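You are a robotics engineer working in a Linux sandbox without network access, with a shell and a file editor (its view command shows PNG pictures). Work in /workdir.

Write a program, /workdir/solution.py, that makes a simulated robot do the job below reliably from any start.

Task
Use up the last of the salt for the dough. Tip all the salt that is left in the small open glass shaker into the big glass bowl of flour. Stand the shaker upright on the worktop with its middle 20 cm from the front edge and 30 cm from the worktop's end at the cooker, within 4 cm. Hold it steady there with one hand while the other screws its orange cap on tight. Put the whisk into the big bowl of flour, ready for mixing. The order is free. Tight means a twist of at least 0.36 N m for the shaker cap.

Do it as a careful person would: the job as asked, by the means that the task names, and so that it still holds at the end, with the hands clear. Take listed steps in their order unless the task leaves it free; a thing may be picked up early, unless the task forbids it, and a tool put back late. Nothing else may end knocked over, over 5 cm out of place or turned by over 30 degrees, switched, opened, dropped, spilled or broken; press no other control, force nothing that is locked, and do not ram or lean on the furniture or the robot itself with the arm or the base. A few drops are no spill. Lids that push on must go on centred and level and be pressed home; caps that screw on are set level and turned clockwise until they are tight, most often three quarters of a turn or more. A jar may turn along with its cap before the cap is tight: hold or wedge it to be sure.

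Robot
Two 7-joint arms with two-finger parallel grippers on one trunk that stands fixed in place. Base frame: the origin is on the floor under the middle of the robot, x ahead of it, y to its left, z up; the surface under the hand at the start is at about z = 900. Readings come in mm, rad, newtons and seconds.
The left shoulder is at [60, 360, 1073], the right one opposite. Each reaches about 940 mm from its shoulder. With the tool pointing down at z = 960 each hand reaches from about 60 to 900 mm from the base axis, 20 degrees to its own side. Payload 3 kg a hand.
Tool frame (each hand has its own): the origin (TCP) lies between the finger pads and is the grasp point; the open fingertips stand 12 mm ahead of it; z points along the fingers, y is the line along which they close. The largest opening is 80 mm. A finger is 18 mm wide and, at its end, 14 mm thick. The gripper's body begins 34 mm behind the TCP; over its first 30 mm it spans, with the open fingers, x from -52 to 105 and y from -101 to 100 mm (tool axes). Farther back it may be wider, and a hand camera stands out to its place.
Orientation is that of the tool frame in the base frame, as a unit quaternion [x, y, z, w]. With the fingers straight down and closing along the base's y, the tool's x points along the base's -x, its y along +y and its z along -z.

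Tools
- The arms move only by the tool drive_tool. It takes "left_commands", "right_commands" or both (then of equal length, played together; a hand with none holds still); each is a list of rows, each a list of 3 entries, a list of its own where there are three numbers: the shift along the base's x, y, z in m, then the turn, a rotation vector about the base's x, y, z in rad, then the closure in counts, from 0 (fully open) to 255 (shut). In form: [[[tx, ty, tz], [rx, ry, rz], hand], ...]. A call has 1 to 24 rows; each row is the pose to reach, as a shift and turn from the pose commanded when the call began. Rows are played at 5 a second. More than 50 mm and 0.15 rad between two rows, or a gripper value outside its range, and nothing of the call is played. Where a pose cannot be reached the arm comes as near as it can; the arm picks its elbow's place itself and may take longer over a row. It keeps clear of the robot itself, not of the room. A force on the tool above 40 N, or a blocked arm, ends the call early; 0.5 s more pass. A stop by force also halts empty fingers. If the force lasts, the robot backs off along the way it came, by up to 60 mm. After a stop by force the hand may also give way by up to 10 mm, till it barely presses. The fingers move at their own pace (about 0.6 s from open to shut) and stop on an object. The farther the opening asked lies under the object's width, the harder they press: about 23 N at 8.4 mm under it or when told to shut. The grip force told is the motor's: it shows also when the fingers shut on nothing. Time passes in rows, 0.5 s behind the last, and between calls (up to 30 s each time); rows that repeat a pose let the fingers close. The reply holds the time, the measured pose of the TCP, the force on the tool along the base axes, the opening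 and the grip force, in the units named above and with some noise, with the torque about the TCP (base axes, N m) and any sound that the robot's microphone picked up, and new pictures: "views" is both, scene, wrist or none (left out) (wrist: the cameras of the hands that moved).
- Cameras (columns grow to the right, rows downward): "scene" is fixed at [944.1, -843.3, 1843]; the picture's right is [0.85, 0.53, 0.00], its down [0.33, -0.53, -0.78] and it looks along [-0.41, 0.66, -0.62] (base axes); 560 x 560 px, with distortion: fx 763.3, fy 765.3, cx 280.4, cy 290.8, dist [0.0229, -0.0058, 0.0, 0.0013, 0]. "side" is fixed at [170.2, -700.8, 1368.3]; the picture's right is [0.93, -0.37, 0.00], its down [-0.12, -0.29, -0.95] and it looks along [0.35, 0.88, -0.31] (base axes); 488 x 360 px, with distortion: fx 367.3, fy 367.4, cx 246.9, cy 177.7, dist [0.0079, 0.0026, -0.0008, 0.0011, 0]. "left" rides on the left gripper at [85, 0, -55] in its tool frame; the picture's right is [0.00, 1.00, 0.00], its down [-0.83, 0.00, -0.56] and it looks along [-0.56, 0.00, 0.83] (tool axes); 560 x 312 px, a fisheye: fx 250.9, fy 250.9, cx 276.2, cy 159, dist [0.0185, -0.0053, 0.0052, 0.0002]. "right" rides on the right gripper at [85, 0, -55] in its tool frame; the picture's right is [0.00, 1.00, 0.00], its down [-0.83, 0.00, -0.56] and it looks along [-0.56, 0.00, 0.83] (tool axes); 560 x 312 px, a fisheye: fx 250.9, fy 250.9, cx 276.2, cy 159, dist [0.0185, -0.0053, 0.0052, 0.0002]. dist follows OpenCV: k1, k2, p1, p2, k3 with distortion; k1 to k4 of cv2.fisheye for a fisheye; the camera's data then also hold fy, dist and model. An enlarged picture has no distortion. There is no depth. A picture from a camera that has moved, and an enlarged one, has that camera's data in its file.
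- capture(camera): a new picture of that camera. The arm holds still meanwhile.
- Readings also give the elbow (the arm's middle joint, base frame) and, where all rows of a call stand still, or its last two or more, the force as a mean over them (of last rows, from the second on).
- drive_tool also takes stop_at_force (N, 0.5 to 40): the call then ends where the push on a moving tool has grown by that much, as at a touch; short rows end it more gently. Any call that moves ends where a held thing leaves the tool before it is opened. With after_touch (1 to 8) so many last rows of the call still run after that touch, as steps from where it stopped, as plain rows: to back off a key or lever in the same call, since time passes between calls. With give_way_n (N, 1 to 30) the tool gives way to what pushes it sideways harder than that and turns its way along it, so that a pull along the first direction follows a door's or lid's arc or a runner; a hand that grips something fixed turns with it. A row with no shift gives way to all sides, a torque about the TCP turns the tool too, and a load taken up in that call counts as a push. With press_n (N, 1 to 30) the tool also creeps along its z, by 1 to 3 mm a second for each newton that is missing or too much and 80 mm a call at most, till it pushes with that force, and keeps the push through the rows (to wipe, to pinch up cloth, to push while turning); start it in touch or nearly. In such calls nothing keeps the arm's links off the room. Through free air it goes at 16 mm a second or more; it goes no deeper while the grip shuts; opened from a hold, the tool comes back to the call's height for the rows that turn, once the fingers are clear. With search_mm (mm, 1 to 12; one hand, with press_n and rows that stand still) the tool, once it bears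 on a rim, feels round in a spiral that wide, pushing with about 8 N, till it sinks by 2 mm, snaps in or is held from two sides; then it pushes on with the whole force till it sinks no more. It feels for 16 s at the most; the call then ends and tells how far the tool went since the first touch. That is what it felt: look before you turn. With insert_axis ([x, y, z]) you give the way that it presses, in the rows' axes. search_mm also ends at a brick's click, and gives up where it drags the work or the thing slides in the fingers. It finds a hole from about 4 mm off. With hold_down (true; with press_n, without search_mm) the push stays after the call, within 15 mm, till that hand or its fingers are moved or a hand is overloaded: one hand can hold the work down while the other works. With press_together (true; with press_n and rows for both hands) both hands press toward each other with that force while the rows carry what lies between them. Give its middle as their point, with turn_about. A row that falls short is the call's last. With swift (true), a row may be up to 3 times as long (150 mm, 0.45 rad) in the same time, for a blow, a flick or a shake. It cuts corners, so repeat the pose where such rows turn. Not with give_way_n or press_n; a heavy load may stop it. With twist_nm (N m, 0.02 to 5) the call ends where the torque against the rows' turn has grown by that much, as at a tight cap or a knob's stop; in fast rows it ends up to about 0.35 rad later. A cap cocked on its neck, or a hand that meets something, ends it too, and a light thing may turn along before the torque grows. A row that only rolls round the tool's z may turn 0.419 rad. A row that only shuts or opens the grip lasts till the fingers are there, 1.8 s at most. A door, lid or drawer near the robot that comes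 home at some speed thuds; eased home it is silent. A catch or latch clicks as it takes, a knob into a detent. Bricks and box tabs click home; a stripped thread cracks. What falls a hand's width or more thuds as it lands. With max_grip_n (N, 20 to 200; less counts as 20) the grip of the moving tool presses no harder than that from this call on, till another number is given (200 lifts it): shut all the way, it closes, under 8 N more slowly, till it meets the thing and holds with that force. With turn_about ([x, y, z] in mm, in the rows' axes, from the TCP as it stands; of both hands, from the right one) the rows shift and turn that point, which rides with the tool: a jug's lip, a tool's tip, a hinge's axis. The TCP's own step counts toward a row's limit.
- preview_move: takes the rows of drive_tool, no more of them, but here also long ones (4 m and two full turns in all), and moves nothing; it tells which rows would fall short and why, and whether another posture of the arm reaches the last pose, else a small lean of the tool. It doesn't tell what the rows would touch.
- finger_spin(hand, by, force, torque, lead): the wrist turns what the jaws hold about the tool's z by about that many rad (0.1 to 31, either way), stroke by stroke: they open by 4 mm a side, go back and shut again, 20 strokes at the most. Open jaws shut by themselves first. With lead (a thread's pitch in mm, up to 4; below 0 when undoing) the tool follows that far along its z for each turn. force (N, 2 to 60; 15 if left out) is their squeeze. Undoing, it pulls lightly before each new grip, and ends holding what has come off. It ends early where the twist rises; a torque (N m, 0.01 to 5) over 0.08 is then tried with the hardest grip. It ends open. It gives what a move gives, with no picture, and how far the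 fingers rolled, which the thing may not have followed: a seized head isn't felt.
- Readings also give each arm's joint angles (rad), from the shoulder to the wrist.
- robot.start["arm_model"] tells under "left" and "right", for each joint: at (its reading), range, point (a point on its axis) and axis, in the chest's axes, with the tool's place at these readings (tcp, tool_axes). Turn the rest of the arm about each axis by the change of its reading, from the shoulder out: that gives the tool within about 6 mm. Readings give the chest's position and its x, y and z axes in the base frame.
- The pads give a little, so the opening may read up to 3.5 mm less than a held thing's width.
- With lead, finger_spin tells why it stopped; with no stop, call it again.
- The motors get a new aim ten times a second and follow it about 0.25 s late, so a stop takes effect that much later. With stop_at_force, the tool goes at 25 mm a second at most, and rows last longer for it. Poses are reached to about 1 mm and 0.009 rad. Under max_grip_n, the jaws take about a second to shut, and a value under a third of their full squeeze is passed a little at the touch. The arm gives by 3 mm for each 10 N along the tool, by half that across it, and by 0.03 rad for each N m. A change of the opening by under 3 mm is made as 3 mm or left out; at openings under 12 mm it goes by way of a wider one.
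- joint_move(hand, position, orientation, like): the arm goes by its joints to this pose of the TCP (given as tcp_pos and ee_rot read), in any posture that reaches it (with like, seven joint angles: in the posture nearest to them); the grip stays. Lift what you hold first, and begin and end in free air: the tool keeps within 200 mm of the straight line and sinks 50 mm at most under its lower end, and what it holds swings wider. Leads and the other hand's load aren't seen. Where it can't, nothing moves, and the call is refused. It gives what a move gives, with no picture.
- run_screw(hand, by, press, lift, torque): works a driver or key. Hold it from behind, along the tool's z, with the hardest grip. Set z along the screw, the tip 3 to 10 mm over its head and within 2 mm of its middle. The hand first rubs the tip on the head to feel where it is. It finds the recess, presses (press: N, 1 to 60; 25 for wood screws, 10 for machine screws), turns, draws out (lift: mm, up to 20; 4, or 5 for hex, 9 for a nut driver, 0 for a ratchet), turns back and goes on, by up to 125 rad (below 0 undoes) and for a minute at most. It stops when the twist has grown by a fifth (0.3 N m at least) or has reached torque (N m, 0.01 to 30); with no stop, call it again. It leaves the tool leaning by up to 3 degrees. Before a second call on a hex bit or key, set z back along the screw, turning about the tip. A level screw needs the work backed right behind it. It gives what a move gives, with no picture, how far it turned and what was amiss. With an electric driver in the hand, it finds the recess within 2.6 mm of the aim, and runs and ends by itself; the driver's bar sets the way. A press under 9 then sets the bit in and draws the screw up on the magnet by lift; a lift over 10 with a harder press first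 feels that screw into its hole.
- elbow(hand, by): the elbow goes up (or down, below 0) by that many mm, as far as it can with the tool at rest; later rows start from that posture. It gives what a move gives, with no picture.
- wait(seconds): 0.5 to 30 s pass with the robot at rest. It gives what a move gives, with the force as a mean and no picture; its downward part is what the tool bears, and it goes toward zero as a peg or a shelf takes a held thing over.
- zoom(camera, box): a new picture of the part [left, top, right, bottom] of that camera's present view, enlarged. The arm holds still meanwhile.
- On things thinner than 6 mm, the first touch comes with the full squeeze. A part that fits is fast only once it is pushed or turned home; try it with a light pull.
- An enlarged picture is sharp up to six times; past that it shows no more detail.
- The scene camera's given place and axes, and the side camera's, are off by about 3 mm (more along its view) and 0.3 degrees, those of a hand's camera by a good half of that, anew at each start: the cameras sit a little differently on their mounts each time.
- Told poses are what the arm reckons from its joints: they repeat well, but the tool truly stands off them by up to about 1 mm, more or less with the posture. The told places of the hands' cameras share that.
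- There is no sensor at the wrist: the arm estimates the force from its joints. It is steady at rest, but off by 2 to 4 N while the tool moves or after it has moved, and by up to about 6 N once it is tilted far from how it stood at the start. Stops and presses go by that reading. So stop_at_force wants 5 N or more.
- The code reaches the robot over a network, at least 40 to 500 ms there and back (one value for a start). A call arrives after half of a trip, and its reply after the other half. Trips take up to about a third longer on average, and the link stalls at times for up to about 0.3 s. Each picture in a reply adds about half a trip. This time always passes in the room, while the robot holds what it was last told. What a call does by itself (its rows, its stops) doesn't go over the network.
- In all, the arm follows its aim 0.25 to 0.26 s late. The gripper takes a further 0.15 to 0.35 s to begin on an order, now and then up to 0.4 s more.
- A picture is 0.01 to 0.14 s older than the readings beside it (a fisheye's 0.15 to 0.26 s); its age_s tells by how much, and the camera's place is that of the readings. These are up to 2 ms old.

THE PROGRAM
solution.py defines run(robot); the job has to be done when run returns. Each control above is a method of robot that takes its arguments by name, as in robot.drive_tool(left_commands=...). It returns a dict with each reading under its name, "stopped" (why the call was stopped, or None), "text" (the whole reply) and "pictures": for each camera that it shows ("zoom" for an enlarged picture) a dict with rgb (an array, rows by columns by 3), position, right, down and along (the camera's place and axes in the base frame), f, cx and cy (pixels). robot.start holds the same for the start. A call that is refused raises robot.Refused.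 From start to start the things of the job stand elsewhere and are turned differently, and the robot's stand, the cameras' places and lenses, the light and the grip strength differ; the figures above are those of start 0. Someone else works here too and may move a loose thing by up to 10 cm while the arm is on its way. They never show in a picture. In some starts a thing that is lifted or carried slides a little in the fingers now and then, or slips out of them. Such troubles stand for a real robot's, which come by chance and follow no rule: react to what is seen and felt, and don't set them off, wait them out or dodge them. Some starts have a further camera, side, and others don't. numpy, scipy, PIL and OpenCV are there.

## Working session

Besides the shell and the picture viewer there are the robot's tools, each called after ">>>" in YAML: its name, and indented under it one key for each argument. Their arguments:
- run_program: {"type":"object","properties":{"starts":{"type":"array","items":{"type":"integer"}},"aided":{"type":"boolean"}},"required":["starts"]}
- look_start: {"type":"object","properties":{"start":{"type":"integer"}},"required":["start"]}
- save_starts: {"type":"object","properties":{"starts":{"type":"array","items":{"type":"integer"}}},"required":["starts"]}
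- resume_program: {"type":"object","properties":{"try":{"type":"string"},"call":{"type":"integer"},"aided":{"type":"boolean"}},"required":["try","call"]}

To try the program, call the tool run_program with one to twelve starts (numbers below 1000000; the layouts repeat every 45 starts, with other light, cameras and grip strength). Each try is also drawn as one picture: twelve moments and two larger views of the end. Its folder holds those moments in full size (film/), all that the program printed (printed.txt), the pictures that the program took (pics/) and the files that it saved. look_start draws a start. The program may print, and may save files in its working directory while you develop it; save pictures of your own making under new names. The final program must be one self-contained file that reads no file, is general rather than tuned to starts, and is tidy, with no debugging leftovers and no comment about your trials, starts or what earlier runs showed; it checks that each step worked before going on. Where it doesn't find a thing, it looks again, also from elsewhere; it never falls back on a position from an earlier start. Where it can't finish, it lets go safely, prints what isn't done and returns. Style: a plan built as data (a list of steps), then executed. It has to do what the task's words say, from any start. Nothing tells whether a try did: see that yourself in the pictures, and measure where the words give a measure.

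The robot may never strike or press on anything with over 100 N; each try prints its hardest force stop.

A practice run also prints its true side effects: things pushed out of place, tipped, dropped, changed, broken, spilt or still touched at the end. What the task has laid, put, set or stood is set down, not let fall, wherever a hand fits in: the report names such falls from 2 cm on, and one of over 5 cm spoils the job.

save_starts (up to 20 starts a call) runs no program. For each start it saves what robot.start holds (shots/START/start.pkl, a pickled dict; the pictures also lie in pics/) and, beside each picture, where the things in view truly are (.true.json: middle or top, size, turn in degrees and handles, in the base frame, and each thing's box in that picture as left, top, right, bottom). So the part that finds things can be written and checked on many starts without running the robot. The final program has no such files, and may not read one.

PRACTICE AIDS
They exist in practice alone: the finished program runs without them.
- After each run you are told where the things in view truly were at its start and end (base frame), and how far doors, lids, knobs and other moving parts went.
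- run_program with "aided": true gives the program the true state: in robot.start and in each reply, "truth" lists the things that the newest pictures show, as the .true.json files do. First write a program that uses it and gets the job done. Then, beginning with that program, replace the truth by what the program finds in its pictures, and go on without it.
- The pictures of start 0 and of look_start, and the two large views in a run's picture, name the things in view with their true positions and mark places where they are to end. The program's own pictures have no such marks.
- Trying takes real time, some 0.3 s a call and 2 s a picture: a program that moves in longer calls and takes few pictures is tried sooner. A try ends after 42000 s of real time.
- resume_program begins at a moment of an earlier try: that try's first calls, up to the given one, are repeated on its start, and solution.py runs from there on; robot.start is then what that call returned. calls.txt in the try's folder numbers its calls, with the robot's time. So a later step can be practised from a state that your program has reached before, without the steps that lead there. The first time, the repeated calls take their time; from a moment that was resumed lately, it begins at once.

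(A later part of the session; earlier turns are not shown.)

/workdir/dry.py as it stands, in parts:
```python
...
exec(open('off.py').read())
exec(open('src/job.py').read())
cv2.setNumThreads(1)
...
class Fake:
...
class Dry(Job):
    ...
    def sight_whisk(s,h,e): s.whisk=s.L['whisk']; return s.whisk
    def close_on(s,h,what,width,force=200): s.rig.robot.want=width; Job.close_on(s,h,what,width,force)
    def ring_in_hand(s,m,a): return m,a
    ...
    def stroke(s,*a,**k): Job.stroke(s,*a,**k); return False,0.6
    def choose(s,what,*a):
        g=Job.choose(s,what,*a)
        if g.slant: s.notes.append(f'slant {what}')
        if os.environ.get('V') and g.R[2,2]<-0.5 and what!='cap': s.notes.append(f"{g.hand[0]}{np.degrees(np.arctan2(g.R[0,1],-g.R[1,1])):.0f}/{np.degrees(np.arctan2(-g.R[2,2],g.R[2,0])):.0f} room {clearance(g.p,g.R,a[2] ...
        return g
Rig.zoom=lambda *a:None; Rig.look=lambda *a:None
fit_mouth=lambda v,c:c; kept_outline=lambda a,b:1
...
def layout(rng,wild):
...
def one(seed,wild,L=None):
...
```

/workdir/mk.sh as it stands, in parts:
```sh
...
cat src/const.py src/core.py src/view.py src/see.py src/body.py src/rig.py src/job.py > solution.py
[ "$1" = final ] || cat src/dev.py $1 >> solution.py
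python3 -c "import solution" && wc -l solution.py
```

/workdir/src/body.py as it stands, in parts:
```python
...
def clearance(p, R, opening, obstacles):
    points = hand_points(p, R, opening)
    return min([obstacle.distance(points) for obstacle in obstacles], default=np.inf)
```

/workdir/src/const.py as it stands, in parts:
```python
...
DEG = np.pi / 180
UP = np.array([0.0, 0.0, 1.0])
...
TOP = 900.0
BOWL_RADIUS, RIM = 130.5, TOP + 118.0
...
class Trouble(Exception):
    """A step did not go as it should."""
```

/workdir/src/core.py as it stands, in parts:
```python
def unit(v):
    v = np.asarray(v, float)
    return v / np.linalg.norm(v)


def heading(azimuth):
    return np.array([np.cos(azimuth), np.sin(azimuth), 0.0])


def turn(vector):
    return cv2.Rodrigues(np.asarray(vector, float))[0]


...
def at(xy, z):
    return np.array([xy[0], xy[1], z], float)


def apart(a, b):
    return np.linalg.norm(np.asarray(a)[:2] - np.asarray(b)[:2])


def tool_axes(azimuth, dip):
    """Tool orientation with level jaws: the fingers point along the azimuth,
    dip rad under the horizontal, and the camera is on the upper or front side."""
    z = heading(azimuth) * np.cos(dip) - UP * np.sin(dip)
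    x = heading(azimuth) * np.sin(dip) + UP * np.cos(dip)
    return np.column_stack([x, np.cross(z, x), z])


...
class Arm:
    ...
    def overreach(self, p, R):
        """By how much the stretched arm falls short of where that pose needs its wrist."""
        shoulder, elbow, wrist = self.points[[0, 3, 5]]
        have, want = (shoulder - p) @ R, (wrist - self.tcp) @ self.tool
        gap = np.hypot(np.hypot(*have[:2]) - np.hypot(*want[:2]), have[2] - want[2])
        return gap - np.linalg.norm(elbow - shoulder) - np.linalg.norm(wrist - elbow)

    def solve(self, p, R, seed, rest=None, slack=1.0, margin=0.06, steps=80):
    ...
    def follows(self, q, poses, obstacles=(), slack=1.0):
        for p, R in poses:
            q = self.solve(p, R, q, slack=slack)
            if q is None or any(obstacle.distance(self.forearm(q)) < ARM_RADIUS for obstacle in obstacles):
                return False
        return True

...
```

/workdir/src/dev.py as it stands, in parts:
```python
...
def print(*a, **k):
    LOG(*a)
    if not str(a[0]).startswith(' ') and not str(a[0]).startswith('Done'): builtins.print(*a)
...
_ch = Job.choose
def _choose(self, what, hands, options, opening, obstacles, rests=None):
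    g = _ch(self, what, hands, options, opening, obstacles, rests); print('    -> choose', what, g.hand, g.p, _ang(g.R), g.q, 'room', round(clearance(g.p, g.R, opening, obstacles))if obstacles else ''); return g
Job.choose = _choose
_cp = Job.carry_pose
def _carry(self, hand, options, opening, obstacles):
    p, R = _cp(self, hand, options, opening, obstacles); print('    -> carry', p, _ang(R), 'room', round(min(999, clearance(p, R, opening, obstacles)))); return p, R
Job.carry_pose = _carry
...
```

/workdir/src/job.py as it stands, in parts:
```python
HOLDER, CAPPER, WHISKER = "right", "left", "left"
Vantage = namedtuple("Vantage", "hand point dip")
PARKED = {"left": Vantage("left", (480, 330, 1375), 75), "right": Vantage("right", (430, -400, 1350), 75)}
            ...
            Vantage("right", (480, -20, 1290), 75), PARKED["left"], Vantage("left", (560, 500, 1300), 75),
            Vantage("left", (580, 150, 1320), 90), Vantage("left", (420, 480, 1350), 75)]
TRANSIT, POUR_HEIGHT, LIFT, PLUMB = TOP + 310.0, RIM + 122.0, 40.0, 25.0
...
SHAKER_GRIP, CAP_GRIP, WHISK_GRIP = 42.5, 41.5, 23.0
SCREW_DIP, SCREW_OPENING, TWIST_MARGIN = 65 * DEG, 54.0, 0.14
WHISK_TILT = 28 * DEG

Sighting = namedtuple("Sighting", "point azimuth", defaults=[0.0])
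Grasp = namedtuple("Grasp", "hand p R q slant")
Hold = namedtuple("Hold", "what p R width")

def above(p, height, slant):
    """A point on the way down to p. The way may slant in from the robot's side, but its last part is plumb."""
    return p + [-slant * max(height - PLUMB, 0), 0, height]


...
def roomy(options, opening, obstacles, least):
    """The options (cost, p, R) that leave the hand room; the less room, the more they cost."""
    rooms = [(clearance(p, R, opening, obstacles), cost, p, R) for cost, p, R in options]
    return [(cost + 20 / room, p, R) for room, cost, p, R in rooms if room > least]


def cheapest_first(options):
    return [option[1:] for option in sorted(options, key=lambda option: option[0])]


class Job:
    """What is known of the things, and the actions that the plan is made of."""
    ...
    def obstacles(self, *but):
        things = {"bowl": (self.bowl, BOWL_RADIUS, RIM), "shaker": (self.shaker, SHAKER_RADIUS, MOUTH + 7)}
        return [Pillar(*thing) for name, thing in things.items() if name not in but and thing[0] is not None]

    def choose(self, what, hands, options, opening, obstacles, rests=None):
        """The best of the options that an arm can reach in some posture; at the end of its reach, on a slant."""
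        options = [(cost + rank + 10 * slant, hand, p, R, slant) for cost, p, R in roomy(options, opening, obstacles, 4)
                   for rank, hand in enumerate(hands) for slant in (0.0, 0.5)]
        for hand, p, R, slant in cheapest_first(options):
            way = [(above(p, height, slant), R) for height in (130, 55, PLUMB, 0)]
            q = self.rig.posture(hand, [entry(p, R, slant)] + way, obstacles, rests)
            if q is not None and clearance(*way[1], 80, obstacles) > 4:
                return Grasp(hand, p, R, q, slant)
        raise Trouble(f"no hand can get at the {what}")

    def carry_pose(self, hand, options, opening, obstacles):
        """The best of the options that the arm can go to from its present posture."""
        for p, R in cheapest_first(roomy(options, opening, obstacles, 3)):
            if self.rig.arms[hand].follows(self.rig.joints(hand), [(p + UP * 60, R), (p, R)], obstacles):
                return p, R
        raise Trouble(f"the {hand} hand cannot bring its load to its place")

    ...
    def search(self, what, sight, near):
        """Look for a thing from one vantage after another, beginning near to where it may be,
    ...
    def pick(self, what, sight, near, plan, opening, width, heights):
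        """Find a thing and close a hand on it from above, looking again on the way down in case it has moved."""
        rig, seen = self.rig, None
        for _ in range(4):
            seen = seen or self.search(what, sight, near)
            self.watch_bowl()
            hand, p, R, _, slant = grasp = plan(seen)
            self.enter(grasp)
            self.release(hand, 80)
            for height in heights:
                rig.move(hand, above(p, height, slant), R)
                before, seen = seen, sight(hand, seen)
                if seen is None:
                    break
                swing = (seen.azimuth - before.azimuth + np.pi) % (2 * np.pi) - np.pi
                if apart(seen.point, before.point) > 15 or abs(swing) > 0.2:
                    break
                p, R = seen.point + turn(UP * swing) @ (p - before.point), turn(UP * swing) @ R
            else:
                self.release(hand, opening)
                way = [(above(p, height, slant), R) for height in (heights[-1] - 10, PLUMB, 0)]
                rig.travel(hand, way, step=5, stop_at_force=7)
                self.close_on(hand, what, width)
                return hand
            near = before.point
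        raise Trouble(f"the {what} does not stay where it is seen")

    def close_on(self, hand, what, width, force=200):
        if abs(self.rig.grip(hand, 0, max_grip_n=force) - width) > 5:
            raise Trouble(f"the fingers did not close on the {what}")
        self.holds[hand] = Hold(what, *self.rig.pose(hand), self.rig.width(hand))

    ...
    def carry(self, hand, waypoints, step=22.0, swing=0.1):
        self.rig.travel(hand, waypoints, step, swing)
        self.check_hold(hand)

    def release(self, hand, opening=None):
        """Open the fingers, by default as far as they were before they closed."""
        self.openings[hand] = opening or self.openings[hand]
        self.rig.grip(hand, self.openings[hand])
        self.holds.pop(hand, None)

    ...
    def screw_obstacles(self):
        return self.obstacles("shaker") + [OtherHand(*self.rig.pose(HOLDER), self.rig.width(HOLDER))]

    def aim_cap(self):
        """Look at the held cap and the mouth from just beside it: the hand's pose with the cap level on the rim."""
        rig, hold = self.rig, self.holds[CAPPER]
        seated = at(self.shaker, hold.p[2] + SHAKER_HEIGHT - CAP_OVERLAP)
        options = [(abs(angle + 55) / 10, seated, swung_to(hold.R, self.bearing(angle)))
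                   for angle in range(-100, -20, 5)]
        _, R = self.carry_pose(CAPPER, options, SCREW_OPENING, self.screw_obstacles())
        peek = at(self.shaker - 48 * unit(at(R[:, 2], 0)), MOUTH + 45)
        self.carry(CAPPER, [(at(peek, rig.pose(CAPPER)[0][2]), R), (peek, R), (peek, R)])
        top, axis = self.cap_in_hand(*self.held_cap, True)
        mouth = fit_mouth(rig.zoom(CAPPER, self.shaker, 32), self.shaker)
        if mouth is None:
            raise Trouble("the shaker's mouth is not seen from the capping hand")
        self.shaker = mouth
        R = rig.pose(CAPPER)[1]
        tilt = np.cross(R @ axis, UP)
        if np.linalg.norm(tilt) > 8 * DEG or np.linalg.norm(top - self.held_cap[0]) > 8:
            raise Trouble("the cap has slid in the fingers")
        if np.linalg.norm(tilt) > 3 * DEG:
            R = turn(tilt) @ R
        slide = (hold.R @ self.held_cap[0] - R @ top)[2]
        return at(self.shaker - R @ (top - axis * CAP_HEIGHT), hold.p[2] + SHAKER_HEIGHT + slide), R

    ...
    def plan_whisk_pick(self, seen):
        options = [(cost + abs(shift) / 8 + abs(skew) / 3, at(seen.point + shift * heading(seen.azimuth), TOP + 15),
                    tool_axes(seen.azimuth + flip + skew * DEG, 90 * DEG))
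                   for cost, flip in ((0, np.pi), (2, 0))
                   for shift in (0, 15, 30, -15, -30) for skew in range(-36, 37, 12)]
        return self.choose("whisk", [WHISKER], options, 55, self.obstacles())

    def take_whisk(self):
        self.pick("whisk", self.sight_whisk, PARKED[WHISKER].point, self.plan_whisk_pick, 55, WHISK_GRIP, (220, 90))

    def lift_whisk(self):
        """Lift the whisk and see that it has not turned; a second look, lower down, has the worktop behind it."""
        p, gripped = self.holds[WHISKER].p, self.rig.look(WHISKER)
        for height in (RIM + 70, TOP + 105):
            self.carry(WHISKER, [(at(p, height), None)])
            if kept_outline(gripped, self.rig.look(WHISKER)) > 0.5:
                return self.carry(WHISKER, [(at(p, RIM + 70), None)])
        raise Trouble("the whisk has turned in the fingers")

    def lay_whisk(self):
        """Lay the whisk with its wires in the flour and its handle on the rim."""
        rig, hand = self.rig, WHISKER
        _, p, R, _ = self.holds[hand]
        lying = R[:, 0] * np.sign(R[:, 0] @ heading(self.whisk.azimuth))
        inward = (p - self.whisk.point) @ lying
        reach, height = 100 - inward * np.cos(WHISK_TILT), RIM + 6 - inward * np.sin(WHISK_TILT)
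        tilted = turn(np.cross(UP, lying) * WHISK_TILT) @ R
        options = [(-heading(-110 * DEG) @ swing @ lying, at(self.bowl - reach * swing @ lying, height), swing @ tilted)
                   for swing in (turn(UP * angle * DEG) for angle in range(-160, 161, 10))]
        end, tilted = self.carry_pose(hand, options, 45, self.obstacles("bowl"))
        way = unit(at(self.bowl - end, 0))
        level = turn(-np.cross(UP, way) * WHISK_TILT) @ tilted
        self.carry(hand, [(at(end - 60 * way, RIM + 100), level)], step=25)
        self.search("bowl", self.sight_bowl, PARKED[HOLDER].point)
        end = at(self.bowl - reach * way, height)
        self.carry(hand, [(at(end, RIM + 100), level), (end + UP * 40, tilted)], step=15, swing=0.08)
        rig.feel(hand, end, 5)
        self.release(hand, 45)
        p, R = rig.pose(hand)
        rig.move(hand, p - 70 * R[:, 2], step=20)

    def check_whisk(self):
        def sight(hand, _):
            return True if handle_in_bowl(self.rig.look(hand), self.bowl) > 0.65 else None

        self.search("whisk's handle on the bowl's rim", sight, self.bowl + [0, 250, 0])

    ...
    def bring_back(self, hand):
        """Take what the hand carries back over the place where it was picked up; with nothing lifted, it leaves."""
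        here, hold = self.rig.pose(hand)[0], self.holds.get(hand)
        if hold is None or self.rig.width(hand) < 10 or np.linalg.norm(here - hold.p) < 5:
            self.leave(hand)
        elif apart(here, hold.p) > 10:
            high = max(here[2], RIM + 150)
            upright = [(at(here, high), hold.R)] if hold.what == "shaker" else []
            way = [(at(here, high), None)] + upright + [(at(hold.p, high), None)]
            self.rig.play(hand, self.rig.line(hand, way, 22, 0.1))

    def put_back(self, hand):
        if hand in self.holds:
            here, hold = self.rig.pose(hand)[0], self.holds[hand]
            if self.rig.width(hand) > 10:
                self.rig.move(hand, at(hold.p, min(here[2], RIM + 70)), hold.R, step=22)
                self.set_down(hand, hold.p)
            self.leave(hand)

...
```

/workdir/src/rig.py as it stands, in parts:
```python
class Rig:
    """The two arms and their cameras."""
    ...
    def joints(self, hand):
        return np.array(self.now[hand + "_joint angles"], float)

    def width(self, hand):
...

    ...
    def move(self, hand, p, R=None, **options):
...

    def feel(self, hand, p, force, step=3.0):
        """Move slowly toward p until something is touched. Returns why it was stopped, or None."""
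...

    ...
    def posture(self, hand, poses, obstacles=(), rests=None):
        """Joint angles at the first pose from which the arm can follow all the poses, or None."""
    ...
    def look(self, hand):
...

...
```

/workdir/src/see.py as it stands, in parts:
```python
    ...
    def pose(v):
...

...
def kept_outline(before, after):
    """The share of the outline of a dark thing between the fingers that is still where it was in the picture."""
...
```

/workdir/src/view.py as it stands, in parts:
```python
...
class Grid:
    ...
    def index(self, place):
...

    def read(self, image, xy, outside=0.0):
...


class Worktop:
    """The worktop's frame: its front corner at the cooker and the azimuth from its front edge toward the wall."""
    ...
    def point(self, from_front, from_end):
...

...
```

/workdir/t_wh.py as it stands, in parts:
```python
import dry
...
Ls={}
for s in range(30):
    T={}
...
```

```bash
cd /workdir && python3 - <<'E'
s=open('src/job.py').read()
def rep(a,b,n=1):
    global s
    assert s.count(a)==n,(a,s.count(a))
    s=s.replace(a,b)
rep('''            Vantage("left", (580, 150, 1320), 90), Vantage("left", (420, 480, 1350), 75)]''',
'''            Vantage("left", (580, 150, 1320), 90), Vantage("left", (420, 480, 1350), 75),
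            Vantage("left", (720, 310, 1230), 90), Vantage("left", (660, 220, 1270), 75)]''')
rep('''Hold = namedtuple("Hold", "what p R width")''','''Hold = namedtuple("Hold", "what p R width slant")''')
rep('''                self.close_on(hand, what, width)
                return hand''','''                self.close_on(hand, what, width, slant=slant)
                return hand''')
rep("def close_on(self, hand, what, width, force=200):","def close_on(self, hand, what, width, force=200, slant=0.0):")
rep("Hold(what, *self.rig.pose(hand), self.rig.width(hand))","Hold(what, *self.rig.pose(hand), self.rig.width(hand), slant)")
rep('''        options = [(cost + abs(shift) / 8 + abs(skew) / 3, at(seen.point + shift * heading(seen.azimuth), TOP + 15),
                    tool_axes(seen.azimuth + flip + skew * DEG, 90 * DEG))
                   for cost, flip in ((0, np.pi), (2, 0))
                   for shift in (0, 15, 30, -15, -30) for skew in range(-36, 37, 12)]''',
'''        options = [(cost + abs(shift) / 8 + abs(skew) / 3 + lean / 5,
                    at(seen.point + shift * heading(seen.azimuth), TOP + 15 + lean / 10),
                    tool_axes(seen.azimuth + flip + skew * DEG, (90 - lean) * DEG))
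                   for cost, flip in ((0, np.pi), (2, 0)) for lean in (0, 20)
                   for shift in (0, 15, 30, -15, -30) for skew in range(-36, 37, 12)]''')
rep('''        self.pick("whisk", self.sight_whisk, PARKED[WHISKER].point, self.plan_whisk_pick, 55, WHISK_GRIP, (220, 90))''',
'''        near = self.worktop.point(100, 800)
        self.pick("whisk", self.sight_whisk, near, self.plan_whisk_pick, 55, WHISK_GRIP, (220, 90))''')
rep('''        p, gripped = self.holds[WHISKER].p, self.rig.look(WHISKER)
        for height in (RIM + 70, TOP + 105):
            self.carry(WHISKER, [(at(p, height), None)])
            if kept_outline(gripped, self.rig.look(WHISKER)) > 0.5:
                return self.carry(WHISKER, [(at(p, RIM + 70), None)])''',
'''        hold, gripped = self.holds[WHISKER], self.rig.look(WHISKER)
        high, low = (above(hold.p, height, hold.slant) for height in (173, 90))
        for p in (high, low):
            self.carry(WHISKER, [(p, None)])
            if kept_outline(gripped, self.rig.look(WHISKER)) > 0.5:
                return self.carry(WHISKER, [(high, None)])''')
rep('''        _, p, R, _ = self.holds[hand]
        lying = R[:, 0] * np.sign(R[:, 0] @ heading(self.whisk.azimuth))''','''        _, p, R, _, _ = self.holds[hand]
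        lying = unit(at(R[:, 0], 0)) * np.sign(R[:, 0] @ heading(self.whisk.azimuth))''')
rep('''            way = [(at(here, high), None)] + upright + [(at(hold.p, high), None)]''',
'''            way = [(at(here, high), None)] + upright + [(above(hold.p, high - hold.p[2], hold.slant), None)]''')
rep('''                self.rig.move(hand, at(hold.p, min(here[2], RIM + 70)), hold.R, step=22)''',
'''                self.rig.move(hand, above(hold.p, min(here[2], RIM + 70) - hold.p[2], hold.slant), hold.R, step=22)''')
open('src/job.py','w').write(s)
s=open('dry.py').read()
rep("def close_on(s,h,what,width,force=200): s.rig.robot.want=width; Job.close_on(s,h,what,width,force)","def close_on(s,h,what,width,**k): s.rig.robot.want=width; Job.close_on(s,h,what,width,**k)")
rep('''shift {(g.p-s.whisk.point)@heading(s.whisk.azimuth):.0f}")''','''shift {(g.p-s.whisk.point)@heading(s.whisk.azimuth):.0f} lean {np.degrees(np.arccos(min(1,-g.R[2,2]))):.0f}")
        if os.environ.get('V') and (g.R[2,2]>-0.5 or what=='cap'): s.notes.append(f"{what} az {np.degrees(np.arctan2(g.R[1,2],g.R[0,2])):.0f} q {np.round(g.q,1).tolist()}")''')
open('dry.py','w').write(s)
E
cat > t_rot.py <<'E'
import dry
from dry import *
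def rotated(L,W):
    c=L['corner']; f=lambda p:at(W.point(*(p-c)[:2]),p[2])
    return dict(corner=W.corner,az=W.azimuth,bowl=f(L['bowl']),shaker=f(L['shaker']),cap=f(L['cap']),whisk=Sighting(f(L['whisk'].point),L['whisk'].azimuth+W.azimuth))
if __name__=='__main__':
  W=Worktop(np.array([247.,-248,900]),-45*DEG)
  if len(sys.argv)==1:
    az=-122*DEG
    one(0,False,dict(corner=W.corner,az=W.azimuth,bowl=np.array([746.,-14,900]),shaker=np.array([904.,-292,998]),cap=np.array([516,-92,921.5]),whisk=Sighting(np.array([862,302,914])-69*heading(az),az)))
  else:
    for seed in range(int(sys.argv[1]),int(sys.argv[2])):
        rng=np.random.default_rng(seed)
        while 1:
            W=Worktop(np.array([247.,-248,900]),-45*DEG); W.corner=W.point(rng.choice([0,0,50]),rng.choice([-50,0,0,50]))
            L=rotated(layout(rng,False),W)
            if apart(L['whisk'].point+69*heading(L['whisk'].azimuth),(60,360))<830 and apart(L['shaker'],(60,-360))<880: break
        one(seed,False,L)
E
V=1 python3 t_rot.py
```

```text
0 ['r-45/55 room 86', 'shaker az 55 q [-0.3, -0.6, -0.1, 2.7, 1.5, 1.3, 1.1]', 'cap az -25 q [0.9, -0.2, 0.0, 2.1, -0.2, 0.9, -2.6]', 'shaker az 55 q [-0.3, -0.6, -0.1, 2.7, 1.5, 1.3, 1.1]', 'slant whisk', 'skew 0 shift 0 lean 20', 'FAIL lay_whisk: the left hand did not reach its pose', "short 25 ('left', array([ 884.,  337., 1131.]), 'let_go')"] | c [247, -248] b [746, -14] s [904, -292] cap [516, -92] w [899, 361] -122
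```

```bash
cd /workdir && python3 - <<'E'
s=open('src/job.py').read()
def rep(a,b,n=1):
    global s
    assert s.count(a)==n,(a,s.count(a))
    s=s.replace(a,b)
rep('''    def carry_pose(self, hand, options, opening, obstacles):
        """The best of the options that the arm can go to from its present posture."""
        for p, R in cheapest_first(roomy(options, opening, obstacles, 3)):
            if self.rig.arms[hand].follows(self.rig.joints(hand), [(p + UP * 60, R), (p, R)], obstacles):''',
'''    def carry_pose(self, hand, options, opening, obstacles, lead_in=lambda p, R: [(p + UP * 60, R)]):
        """The best of the options that the arm can go to from its present posture."""
        for p, R in cheapest_first(roomy(options, opening, obstacles, 3)):
            if self.rig.arms[hand].follows(self.rig.joints(hand), lead_in(p, R) + [(p, R)], obstacles):''')
a=s.index('    def lay_whisk(self):'); b=s.index('    def check_whisk(self):')
s=s[:a]+'''    def way_into_bowl(self, end, tilted):
        """Poses that bring the whisk level over the rim and tip it, on its way to the pose where it lies."""
        inward = unit(at(self.bowl - end, 0))
        level = turn(-np.cross(UP, inward) * WHISK_TILT) @ tilted
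        return [(at(end - 60 * inward, RIM + 100), level), (at(end, RIM + 100), level), (end + UP * 40, tilted)]

    def lay_whisk(self):
        """Lay the whisk with its wires in the flour and its handle on the rim."""
        rig, hand = self.rig, WHISKER
        _, p, R, _, _ = self.holds[hand]
        lying = unit(at(R[:, 0], 0)) * np.sign(R[:, 0] @ heading(self.whisk.azimuth))
        shift = (p - self.whisk.point) @ lying
        reach, height = 100 - shift * np.cos(WHISK_TILT), RIM + 6 - shift * np.sin(WHISK_TILT)
        tilted = turn(np.cross(UP, lying) * WHISK_TILT) @ R
        options = [(-heading(-110 * DEG) @ swing @ lying, at(self.bowl - reach * swing @ lying, height), swing @ tilted)
                   for swing in (turn(UP * angle * DEG) for angle in range(-160, 161, 10))]
        end, tilted = self.carry_pose(hand, options, 45, self.obstacles("bowl"), self.way_into_bowl)
        self.carry(hand, self.way_into_bowl(end, tilted)[:1], step=25)
        bowl = self.bowl
        end = end + self.search("bowl", self.sight_bowl, PARKED[HOLDER].point) - bowl
        self.carry(hand, self.way_into_bowl(end, tilted)[1:], step=15, swing=0.08)
        rig.feel(hand, end, 5)
        self.release(hand, 45)
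        p, R = rig.pose(hand)
        rig.move(hand, p - 70 * R[:, 2], step=20)

'''+s[b:]
open('src/job.py','w').write(s)
s=open('src/dev.py').read()
rep('''def _carry(self, hand, options, opening, obstacles):
    p, R = _cp(self, hand, options, opening, obstacles);''','''def _carry(self, hand, options, opening, obstacles, *a):
    p, R = _cp(self, hand, options, opening, obstacles, *a);''')
open('src/dev.py','w').write(s)
s=open('dry.py').read()
rep('''Rig.zoom=lambda''','''    def carry_pose(s,*a):
        p,R=Job.carry_pose(s,*a)
        if os.environ.get('V'): s.notes.append(f"to {np.round(p).tolist()} az {np.degrees(np.arctan2(R[1,2],R[0,2])):.0f} dip {np.degrees(np.arcsin(-R[2,2])):.0f}")
        return p,R
Rig.zoom=lambda''')
open('dry.py','w').write(s)
E
V=1 python3 t_rot.py; nproc
```

```text
0 ['r-45/55 room 86', 'shaker az 55 q [-0.3, -0.6, -0.1, 2.7, 1.5, 1.3, 1.1]', 'cap az -25 q [0.9, -0.2, 0.0, 2.1, -0.2, 0.9, -2.6]', 'shaker az 55 q [-0.3, -0.6, -0.1, 2.7, 1.5, 1.3, 1.1]', 'to [591.0, -188.0, 1000.0] az -95 dip 65', 'slant whisk', 'skew 0 shift 0 lean 20', 'FAIL lay_whisk: the left hand cannot bring its load to its place', "short 25 ('left', array([ 884.,  337., 1131.]), 'let_go')"] | c [247, -248] b [746, -14] s [904, -292] cap [516, -92] w [899, 361] -122
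2
```

```bash
cd /workdir && cat > t_lay2.py <<'E'
import dry
from dry import *
rb=Fake(); job=Dry(rb); job.bowl=np.array([746.,-14,900]); job.shaker=np.array([591.,-188,998]); job.notes=[]
az=-122*DEG; job.whisk=Sighting(np.array([862,302,914])-69*heading(az),az)
g=job.plan_whisk_pick(job.whisk); arm=job.rig.arms['left']
q=g.q
for h in (130,55,0,90,173): q=arm.solve(above(g.p,h,g.slant),g.R,q); print(h,q,arm.overreach(above(g.p,h,g.slant),g.R))
R=g.R; lying=heading(az); tilted=turn(np.cross(UP,lying)*WHISK_TILT)@R
for ang in range(-160,161,20):
    sw=turn(UP*ang*DEG); end=at(job.bowl-100*sw@lying,RIM+6); T=sw@tilted
    way=job.way_into_bowl(end,T); way=way+[(end,T)]+[(at(way[1][0],RIM+70),way[1][1])]
    print(ang,'handle az',58+ang,[round(arm.overreach(*w)) for w in way],[arm.solve(*w,q) is not None for w in way])
E
python3 t_lay2.py
```

```text
130 [ 0.08  0.73 -0.02  1.11 -0.32  1.15 -1.96] -37.78618114117296
55 [ 0.07  0.99 -0.03  0.85 -0.31  1.15 -1.96] -13.577680033990305
0 [ 0.07  1.19 -0.03  0.63 -0.3   1.17 -1.97] -2.69204656113493
90 [ 0.07  0.85 -0.02  1.   -0.32  1.13 -1.96] -26.02141431488974
173 [ 0.08  0.62 -0.02  1.19 -0.32  1.18 -1.96] -47.362697497024214
-160 handle az -102 [39, 20, -29, -34, 11] [False, False, False, False, False]
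-140 handle az -82 [64, 27, -42, -46, 19] [False, False, False, False, False]
-120 handle az -62 [83, 33, -47, -51, 25] [False, False, True, True, False]
-100 handle az -42 [94, 37, -48, -51, 29] [False, False, True, True, False]
-80 handle az -22 [95, 38, -48, -51, 30] [False, False, True, True, False]
-60 handle az -2 [87, 35, -48, -51, 27] [False, False, True, True, False]
-40 handle az 18 [71, 29, -44, -49, 21] [False, False, True, True, False]
-20 handle az 38 [48, 22, -34, -39, 14] [False, False, True, True, False]
0 handle az 58 [22, 15, -16, -22, 6] [False, False, True, True, False]
20 handle az 78 [-4, 9, 8, 1, -1] [True, False, False, False, True]
40 handle az 98 [-27, 5, 35, 28, -5] [True, False, False, False, True]
60 handle az 118 [-43, 3, 60, 52, -7] [True, False, False, False, True]
80 handle az 138 [-51, 2, 77, 69, -8] [True, False, False, False, True]
100 handle az 158 [-53, 2, 80, 71, -8] [True, False, False, False, True]
120 handle az 178 [-47, 3, 67, 59, -8] [True, False, False, False, True]
140 handle az 198 [-33, 4, 44, 36, -6] [True, False, False, False, True]
160 handle az 218 [-12, 7, 17, 10, -2] [True, False, False, False, True]
```

```bash
cd /workdir && python3 - <<'E'
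s=open('src/job.py').read()
def rep(a,b,n=1):
    global s
    assert s.count(a)==n,(a,s.count(a))
    s=s.replace(a,b)
rep('''    def carry_pose(self, hand, options, opening, obstacles, lead_in=lambda p, R: [(p + UP * 60, R)]):
        """The best of the options that the arm can go to from its present posture."""
        for p, R in cheapest_first(roomy(options, opening, obstacles, 3)):
            if self.rig.arms[hand].follows(self.rig.joints(hand), lead_in(p, R) + [(p, R)], obstacles):''',
'''    def carry_pose(self, hand, options, opening, obstacles, drop):
        """The best of the options that the arm can go to from its present posture, coming down by that drop."""
        for p, R in cheapest_first(roomy(options, opening, obstacles, 3)):
            if self.rig.arms[hand].follows(self.rig.joints(hand), [(p + UP * drop, R), (p, R)], obstacles):''')
rep("self.carry_pose(CAPPER, options, SCREW_OPENING, self.screw_obstacles())","self.carry_pose(CAPPER, options, SCREW_OPENING, self.screw_obstacles(), 60)")
a=s.index('    def way_into_bowl('); b=s.index('    def lay_whisk(self):')
s=s[:a]+s[b:]
rep('''        end, tilted = self.carry_pose(hand, options, 45, self.obstacles("bowl"), self.way_into_bowl)
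        self.carry(hand, self.way_into_bowl(end, tilted)[:1], step=25)
        bowl = self.bowl
        end = end + self.search("bowl", self.sight_bowl, PARKED[HOLDER].point) - bowl
        self.carry(hand, self.way_into_bowl(end, tilted)[1:], step=15, swing=0.08)
''','''        end, tilted = self.carry_pose(hand, options, 45, self.obstacles("bowl"), WHISK_DROP)
        from_bowl = end - self.bowl
        self.carry(hand, [(end + UP * WHISK_DROP, tilted)], step=25, swing=0.08)
        end = self.search("bowl", self.sight_bowl, PARKED[HOLDER].point) + from_bowl
        self.carry(hand, [(end + UP * WHISK_DROP, tilted), (end + UP * 40, tilted)], step=15)
''')
rep("WHISK_TILT = 28 * DEG","WHISK_TILT, WHISK_DROP = 28 * DEG, 160.0")
open('src/job.py','w').write(s)
E
V=1 python3 t_rot.py; sed -i 's/for s in range(30)/for s in [s for s in range(45) if s!=39]/' t_wh.py; (V=1 python3 t_wh.py > /tmp/wh.txt &) ; V= python3 t_rot.py 0 24
```

```text
0 ['r-45/55 room 86', 'shaker az 55 q [-0.3, -0.6, -0.1, 2.7, 1.5, 1.3, 1.1]', 'cap az -25 q [0.9, -0.2, 0.0, 2.1, -0.2, 0.9, -2.6]', 'shaker az 55 q [-0.3, -0.6, -0.1, 2.7, 1.5, 1.3, 1.1]', 'to [591.0, -188.0, 1000.0] az -95 dip 65', 'slant whisk', 'skew 0 shift 0 lean 20', 'to [824.0, 48.0, 1024.0] az 38 dip 42'] | c [247, -248] b [746, -14] s [904, -292] cap [516, -92] w [899, 361] -122
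0 ['FAIL take_whisk: no hand can get at the whisk'] | c [212, -283] b [718, 27] s [815, -274] cap [480, -128] w [916, 165] 133
1 ['slant whisk', "HAND (0, 'left', 'lift_whisk')"] | c [247, -248] b [697, -8] s [650, -233] cap [516, -92] w [783, 195] 5
2 ['FAIL lay_whisk: the left hand cannot bring its load to its place'] | c [247, -248] b [749, -15] s [739, -320] cap [516, -92] w [751, 202] 28
3 ['slant whisk'] | c [212, -283] b [740, 3] s [795, -296] cap [480, -128] w [899, 209] 109
4 ['FAIL take_whisk: the left hand did not reach its pose', "short 13 ('left', array([ 880.,  149., 1137.]), 'take_whisk')"] | c [212, -283] b [714, -50] s [781, -396] cap [480, -128] w [893, 141] -212
5 ['FAIL take_whisk: the left hand did not reach its pose', "short 23 ('left', array([ 891.,  164., 1137.]), 'take_whisk')"] | c [247, -248] b [698, -2] s [817, -370] cap [516, -92] w [912, 143] -224
6 ['slant whisk'] | c [212, -283] b [714, -50] s [769, -258] cap [480, -128] w [884, 173] 94
7 ['FAIL take_whisk: the left hand did not reach its pose', "short 13 ('left', array([ 885.,  172., 1137.]), 'take_whisk')"] | c [247, -248] b [711, -7] s [729, -299] cap [516, -92] w [902, 147] 123
8 ['FAIL take_whisk: no hand can get at the whisk'] | c [247, -248] b [716, 57] s [838, -352] cap [516, -92] w [884, 202] -197
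9 ok | c [247, -248] b [749, -15] s [885, -265] cap [516, -92] w [868, 254] -160
10 ['slant whisk'] | c [247, -248] b [726, 30] s [760, -293] cap [516, -92] w [804, 264] 8
11 ['FAIL take_whisk: the left hand did not reach its pose', "short 13 ('left', array([ 889.,  170., 1137.]), 'take_whisk')"] | c [282, -283] b [732, -32] s [914, -212] cap [551, -128] w [917, 159] -201
12 ['FAIL lay_whisk: the left hand cannot bring its load to its place'] | c [247, -248] b [749, -15] s [663, -256] cap [516, -92] w [758, 203] 45
13 ok | c [212, -283] b [650, 28] s [844, -168] cap [480, -128] w [772, 226] 15
14 ['FAIL take_whisk: the left hand did not reach its pose', "short 12 ('left', array([ 898.,  256., 1137.]), 'take_whisk')"] | c [247, -248] b [749, -15] s [656, -298] cap [516, -92] w [927, 247] -198
15 ['slant whisk'] | c [212, -283] b [673, -31] s [884, -209] cap [480, -128] w [904, 317] -129
16 ['FAIL take_whisk: the left hand did not reach its pose', "short 17 ('left', array([ 898.,  283., 1137.]), 'take_whisk')"] | c [247, -248] b [727, 10] s [800, -182] cap [516, -92] w [911, 289] -154
17 ok | c [247, -248] b [731, 35] s [724, -281] cap [516, -92] w [887, 269] -174
18 ['FAIL take_whisk: the left hand did not reach its pose', "short 24 ('left', array([ 898.,  166., 1137.]), 'take_whisk')"] | c [247, -319] b [749, -85] s [879, -318] cap [516, -163] w [925, 153] -206
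19 ['FAIL take_whisk: the left hand did not reach its pose', "short 19 ('left', array([ 905.,  217., 1137.]), 'take_whisk')"] | c [247, -248] b [749, -15] s [807, -296] cap [516, -92] w [934, 210] -194
20 ['FAIL take_whisk: no hand can get at the whisk'] | c [282, -283] b [816, 10] s [807, -345] cap [551, -128] w [939, 190] -184
21 ['FAIL lay_whisk: the left hand cannot bring its load to its place'] | c [212, -283] b [714, -50] s [896, -251] cap [480, -128] w [723, 197] 27
22 ['slant whisk', 'FAIL lay_whisk: the left hand cannot bring its load to its place'] | c [212, -283] b [714, -50] s [667, -390] cap [480, -128] w [789, 207] 34
23 ['slant whisk'] | c [212, -283] b [735, -4] s [788, -367] cap [480, -128] w [877, 343] -106
```

```bash
cd /workdir && cut -c1-260 /tmp/wh.txt | sed -E "s/'shaker az[^']*', //g; s/'cap az[^']*', //g; s/'to \[[^']*1000.0\][^']*', //g; s/\|.*//" | head -50; python3 - <<'E'
s=open('src/job.py').read()
def rep(a,b,n=1):
    global s
    assert s.count(a)==n,(a,s.count(a))
    s=s.replace(a,b)
rep('''    def carry_pose(self, hand, options, opening, obstacles, drop):
        """The best of the options that the arm can go to from its present posture, coming down by that drop."""
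        for p, R in cheapest_first(roomy(options, opening, obstacles, 3)):
            if self.rig.arms[hand].follows(self.rig.joints(hand), [(p + UP * drop, R), (p, R)], obstacles):''',
'''    def carry_pose(self, hand, options, opening, obstacles):
        """The best of the options that the arm can go to from its present posture."""
        for p, R in cheapest_first(roomy(options, opening, obstacles, 3)):
            if self.rig.arms[hand].follows(self.rig.joints(hand), [(p + UP * 60, R), (p, R)], obstacles):''')
rep("self.screw_obstacles(), 60)","self.screw_obstacles())")
rep("def choose(self, what, hands, options, opening, obstacles, rests=None):","def choose(self, what, hands, options, opening, obstacles, rests=None, start=130):")
rep("for height in (130, 55, PLUMB, 0)]","for height in (start, 55, PLUMB, 0)]")
rep('''return self.choose("whisk", [WHISKER], options, 55, self.obstacles())''','''return self.choose("whisk", [WHISKER], options, 55, self.obstacles(), start=WHISK_LOOKS[0])''')
rep("55, WHISK_GRIP, (220, 90))","55, WHISK_GRIP, WHISK_LOOKS)")
rep("WHISK_TILT, WHISK_DROP = 28 * DEG, 160.0","WHISK_TILT, WHISK_DROP, WHISK_LOOKS = 28 * DEG, 160.0, (220, 90)")
rep('''        high, low = (above(hold.p, height, hold.slant) for height in (173, 90))
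        for p in (high, low):
            self.carry(WHISKER, [(p, None)])
            if kept_outline(gripped, self.rig.look(WHISKER)) > 0.5:
                return self.carry(WHISKER, [(high, None)])''','''        clear, low, high = ((above(hold.p, height, hold.slant), None) for height in (PLUMB, 90, 173))
        for way in ([clear, high], [low]):
            self.carry(WHISKER, way)
            if kept_outline(gripped, self.rig.look(WHISKER)) > 0.5:
                return self.carry(WHISKER, [high])''')
a=s.index('    def lay_whisk(self):'); b=s.index('    def check_whisk(self):')
s=s[:a]+'''    def way_over_bowl(self):
        """Poses that swing and tip the held whisk until it hangs high over where it is to lie."""
        arm, q, obstacles = self.rig.arms[WHISKER], self.rig.joints(WHISKER), self.obstacles("bowl")
        p, R = self.rig.pose(WHISKER)
        lying = unit(at(R[:, 0], 0)) * np.sign(R[:, 0] @ heading(self.whisk.azimuth))
        shift = (self.holds[WHISKER].p - self.whisk.point) @ lying
        reach, height = 100 - shift * np.cos(WHISK_TILT), RIM + 6 - shift * np.sin(WHISK_TILT)
        tip, options = np.cross(UP, lying) * WHISK_TILT, []
        for swing in np.arange(-240, 241, 10) * DEG:
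            inward = turn(UP * swing) @ lying
            over = at(self.bowl - reach * inward, height + WHISK_DROP)
            way = [(p + share * (over - p), turn(UP * swing * share) @ turn(tip * share) @ R)
                   for share in np.linspace(0.25, 1, 4)]
            options.append((abs(swing) / 10 - heading(-110 * DEG) @ inward, way, (at(over, height), way[-1][1])))
        for way, end in cheapest_first(options):
            if clearance(*end, 45, obstacles) > 10 and arm.follows(q, way + [end], obstacles):
                return way
        raise Trouble("the hand cannot bring the whisk over the bowl")

    def lay_whisk(self):
        """Lay the whisk with its wires in the flour and its handle on the rim."""
        rig, way = self.rig, self.way_over_bowl()
        from_bowl, R = way[-1][0] - self.bowl, way[-1][1]
        self.carry(WHISKER, way, step=25)
        over = self.search("bowl", self.sight_bowl, PARKED[HOLDER].point) + from_bowl
        end = over - UP * WHISK_DROP
        self.carry(WHISKER, [(over, R), (end + UP * 40, R)], step=15)
        rig.feel(WHISKER, end, 5)
        self.release(WHISKER, 45)
        rig.move(WHISKER, rig.pose(WHISKER)[0] - 70 * R[:, 2], step=20)

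'''+s[b:]
open('src/job.py','w').write(s)
s=open('src/dev.py').read()
rep('''def _choose(self, what, hands, options, opening, obstacles, rests=None):
    g = _ch(self, what, hands, options, opening, obstacles, rests);''','''def _choose(self, what, hands, options, opening, obstacles, *a, **k):
    g = _ch(self, what, hands, options, opening, obstacles, *a, **k);''')
open('src/dev.py','w').write(s)
s=open('dry.py').read()
rep('''    def choose(s,what,*a):
        g=Job.choose(s,what,*a)''','''    def way_over_bowl(s):
        w=Job.way_over_bowl(s); p,R=w[-1]
        if os.environ.get('V'): s.notes.append(f"lay handle az {np.degrees(np.arctan2(*(p-s.bowl)[1::-1])):.0f} dip {np.degrees(np.arcsin(-R[2,2])):.0f}")
        return w
    def choose(s,what,*a,**k):
        g=Job.choose(s,what,*a,**k)''')
open('dry.py','w').write(s)
E
V=1 python3 t_rot.py; (V=1 python3 t_wh.py > /tmp/wh.txt &) ; V= python3 t_rot.py 0 24
```

```text
0 seg 339 handle 353 mid 379 0 ['r-37/70 room 88', 'to [557.0, -163.0, 1001.0] az -55 dip 50
1 seg 303 handle 434 mid 382 1 ['r-38/90 room 81', 'to [601.0, -165.0, 1000.0] az -55 dip 65'
2 seg 228 handle 243 mid 275 2 ['r-30/70 room 38', 'to [600.0, -100.0, 1000.0] az -55 dip 65'
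3 seg 231 handle 418 mid 353 3 ['r-38/90 room 197', 'to [550.0, -150.0, 1000.0] az -55 dip 6
4 seg 262 handle 269 mid 262 4 ['r-23/70 room 131', 'to [605.0, -164.0, 1000.0] az -55 dip 65
5 seg 384 handle 400 mid 387 5 ['r-45/90 room 113', 'to [601.0, -215.0, 1000.0] az -55 dip 65
6 seg 220 handle 413 mid 346 6 ['r-37/70 room 77', 'to [650.0, -150.0, 1000.0] az -55 dip 65
7 seg 350 handle 372 mid 405 7 ['r8/70 room 80', 
8 seg 267 handle 333 mid 402 8 ['r-38/90 room 123', 'to [551.0, -165.0, 1000.0] az -55 dip 65
9 seg 233 handle 299 mid 368 9 ['r-38/90 room 150', 'to [600.0, -200.0, 1000.0] az -55 dip 6
10 seg 169 handle 234 mid 301 10 ['r-38/90 room 108', 'to [601.0, -215.0, 1000.0] az -55 dip 
11 seg 416 handle 416 mid 418 11 ['r105/45 room 12', 'to [551.0, -165.0, 1000.0] az -55 dip 6
12 seg 316 handle 317 mid 329 12 ['r-53/90 room 38', 'to [601.0, -215.0, 1000.0] az -55 dip 6
13 seg 339 handle 538 mid 470 13 ['r-38/90 room 139', 'to [557.0, -163.0, 1000.0] az -55 dip
14 seg 281 handle 469 mid 404 14 ['r0/55 room 34', 'to [656.0, -113.0, 1000.0] az -55 dip 65'
15 seg 169 handle 232 mid 299 15 ['r-30/55 room 90', 'to [601.0, -165.0, 1000.0] az -55 dip 6
16 seg 291 handle 310 mid 343 16 ['r0/70 room 165', 'to [600.0, -150.0, 1000.0] az -55 dip 65
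17 seg 161 handle 355 mid 288 17 ['r-23/70 room 31', 'to [551.0, -115.0, 1000.0] az -55 dip 
18 seg 363 handle 373 mid 396 18 ['r0/70 room 50', 'to [601.0, -165.0, 1000.0] az -55 dip 65'
19 seg 342 handle 383 mid 432 19 ['r-37/70 room 154', 'to [607.0, -113.0, 1000.0] az -55 dip 
20 seg 327 handle 333 mid 353 20 ['r0/55 room 29', 'to [601.0, -115.0, 1000.0] az -55 dip 65'
21 seg 229 handle 291 mid 357 21 ['r-30/70 room 110', 'to [607.0, -164.0, 1000.0] az -55 dip
22 seg 283 handle 343 mid 310 22 ['r-30/90 room 43', 'to [601.0, -115.0, 1000.0] az -55 dip 6
23 seg 209 handle 237 mid 280 23 ['r-45/90 room 60', 'to [550.0, -150.0, 1000.0] az -55 dip 6
24 seg 220 handle 252 mid 227 24 ['r-38/90 room 65', 'to [551.0, -165.0, 1000.0] az -55 dip 6
25 seg 229 handle 429 mid 361 25 ['r-37/70 room 177', 'to [650.0, -100.0, 1000.0] az -55 dip 
26 seg 306 handle 362 mid 422 26 ['r-30/90 room 37', 'to [551.0, -165.0, 1000.0] az -55 dip 6
27 seg 368 handle 480 mid 435 27 ['r98/35 room 11', 'to [601.0, -165.0, 1000.0] az -55 dip 65
28 seg 409 handle 409 mid 419 28 ['r-15/55 room 65', 'to [606.0, -114.0, 1000.0] az -55 dip 6
29 seg 211 handle 415 mid 346 29 ['r0/70 room 71', 'to [601.0, -165.0, 1000.0] az -55 dip 65'
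30 seg 301 handle 486 mid 422 30 ['r-30/70 room 67', 'to [551.0, -165.0, 1000.0] az -55 dip 6
31 seg 165 handle 227 mid 293 31 ['r23/70 room 20', 'to [551.0, -165.0, 1000.0] az -55 dip 65
32 seg 310 handle 319 mid 310 32 ['r0/70 room 12', 'to [651.0, -215.0, 1000.0] az -55 dip 65
33 seg 282 handle 384 mid 339 33 ['r-38/90 room 109', 'to [550.0, -200.0, 1000.0] az -55 dip 
34 seg 445 handle 446 mid 454 34 ['r-45/70 room 103', 'to [551.0, -165.0, 1000.0] az -55 dip 
35 seg 281 handle 284 mid 283 35 ['r-30/70 room 91', 'to [551.0, -215.0, 1000.0] az -55 dip 6
36 seg 239 handle 286 mid 341 36 ['r-37/70 room 114', 'to [551.0, -165.0, 1000.0] az -55 dip 
37 seg 344 handle 467 mid 419 37 ['r30/45 room 65', 'to [601.0, -165.0, 1000.0] az -55 dip 65
38 seg 157 handle 224 mid 293 38 ['r-45/90 room 95', 'to [600.0, -150.0, 1000.0] az -55 dip 6
40 seg 258 handle 324 mid 393 40 ['r-38/90 room 109', 'to [600.0, -150.0, 1000.0] az -55 dip
41 seg 341 handle 354 mid 379 41 ['r15/55 room 22', 'to [601.0, -165.0, 1000.0] az -55 dip 65
42 seg 224 handle 355 mid 301 42 ['r-15/55 room 86', 'to [551.0, -165.0, 1000.0] az -55 dip 6
43 seg 167 handle 231 mid 299 43 ['r82/70 room 35', 'to [551.0, -115.0, 1000.0] az -55 dip 6
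44 seg 233 handle 409 mid 346 44 ['r-15/55 room 119', 'to [600.0, -100.0, 1000.0] az -55 dip 
0 ['r-45/55 room 86', 'shaker az 55 q [-0.3, -0.6, -0.1, 2.7, 1.5, 1.3, 1.1]', 'cap az -25 q [0.9, -0.2, 0.0, 2.1, -0.2, 0.9, -2.6]', 'shaker az 55 q [-0.3, -0.6, -0.1, 2.7, 1.5, 1.3, 1.1]', 'to [591.0, -188.0, 1000.0] az -95 dip 65', 'slant whisk', 'skew 0 shift 0 lean 20', 'lay handle az 38 dip 42'] | c [247, -248] b [746, -14] s [904, -292] cap [516, -92] w [899, 361] -122
0 ['FAIL take_whisk: no hand can get at the whisk'] | c [212, -283] b [718, 27] s [815, -274] cap [480, -128] w [916, 165] 133
1 ['slant whisk'] | c [247, -248] b [697, -8] s [650, -233] cap [516, -92] w [783, 195] 5
2 ['FAIL lay_whisk: the hand cannot bring the whisk over the bowl'] | c [247, -248] b [749, -15] s [739, -320] cap [516, -92] w [751, 202] 28
3 ['slant whisk'] | c [212, -283] b [740, 3] s [795, -296] cap [480, -128] w [899, 209] 109
4 ok | c [212, -283] b [714, -50] s [781, -396] cap [480, -128] w [893, 141] -212
5 ['slant whisk'] | c [247, -248] b [698, -2] s [817, -370] cap [516, -92] w [912, 143] -224
6 ['slant whisk'] | c [212, -283] b [714, -50] s [769, -258] cap [480, -128] w [884, 173] 94
7 ['slant whisk'] | c [247, -248] b [711, -7] s [729, -299] cap [516, -92] w [902, 147] 123
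8 ['FAIL take_whisk: no hand can get at the whisk'] | c [247, -248] b [716, 57] s [838, -352] cap [516, -92] w [884, 202] -197
9 ok | c [247, -248] b [749, -15] s [885, -265] cap [516, -92] w [868, 254] -160
10 ['slant whisk'] | c [247, -248] b [726, 30] s [760, -293] cap [516, -92] w [804, 264] 8
11 ['slant whisk'] | c [282, -283] b [732, -32] s [914, -212] cap [551, -128] w [917, 159] -201
12 ['FAIL lay_whisk: the hand cannot bring the whisk over the bowl'] | c [247, -248] b [749, -15] s [663, -256] cap [516, -92] w [758, 203] 45
13 ok | c [212, -283] b [650, 28] s [844, -168] cap [480, -128] w [772, 226] 15
14 ['slant whisk'] | c [247, -248] b [749, -15] s [656, -298] cap [516, -92] w [927, 247] -198
15 ['slant whisk'] | c [212, -283] b [673, -31] s [884, -209] cap [480, -128] w [904, 317] -129
16 ['slant whisk'] | c [247, -248] b [727, 10] s [800, -182] cap [516, -92] w [911, 289] -154
17 ok | c [247, -248] b [731, 35] s [724, -281] cap [516, -92] w [887, 269] -174
18 ['slant whisk'] | c [247, -319] b [749, -85] s [879, -318] cap [516, -163] w [925, 153] -206
19 ['slant whisk'] | c [247, -248] b [749, -15] s [807, -296] cap [516, -92] w [934, 210] -194
20 ['FAIL take_whisk: no hand can get at the whisk'] | c [282, -283] b [816, 10] s [807, -345] cap [551, -128] w [939, 190] -184
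21 ['FAIL lay_whisk: the hand cannot bring the whisk over the bowl'] | c [212, -283] b [714, -50] s [896, -251] cap [480, -128] w [723, 197] 27
22 ['slant whisk', 'FAIL lay_whisk: the hand cannot bring the whisk over the bowl'] | c [212, -283] b [714, -50] s [667, -390] cap [480, -128] w [789, 207] 34
23 ['slant whisk'] | c [212, -283] b [735, -4] s [788, -367] cap [480, -128] w [877, 343] -106
```

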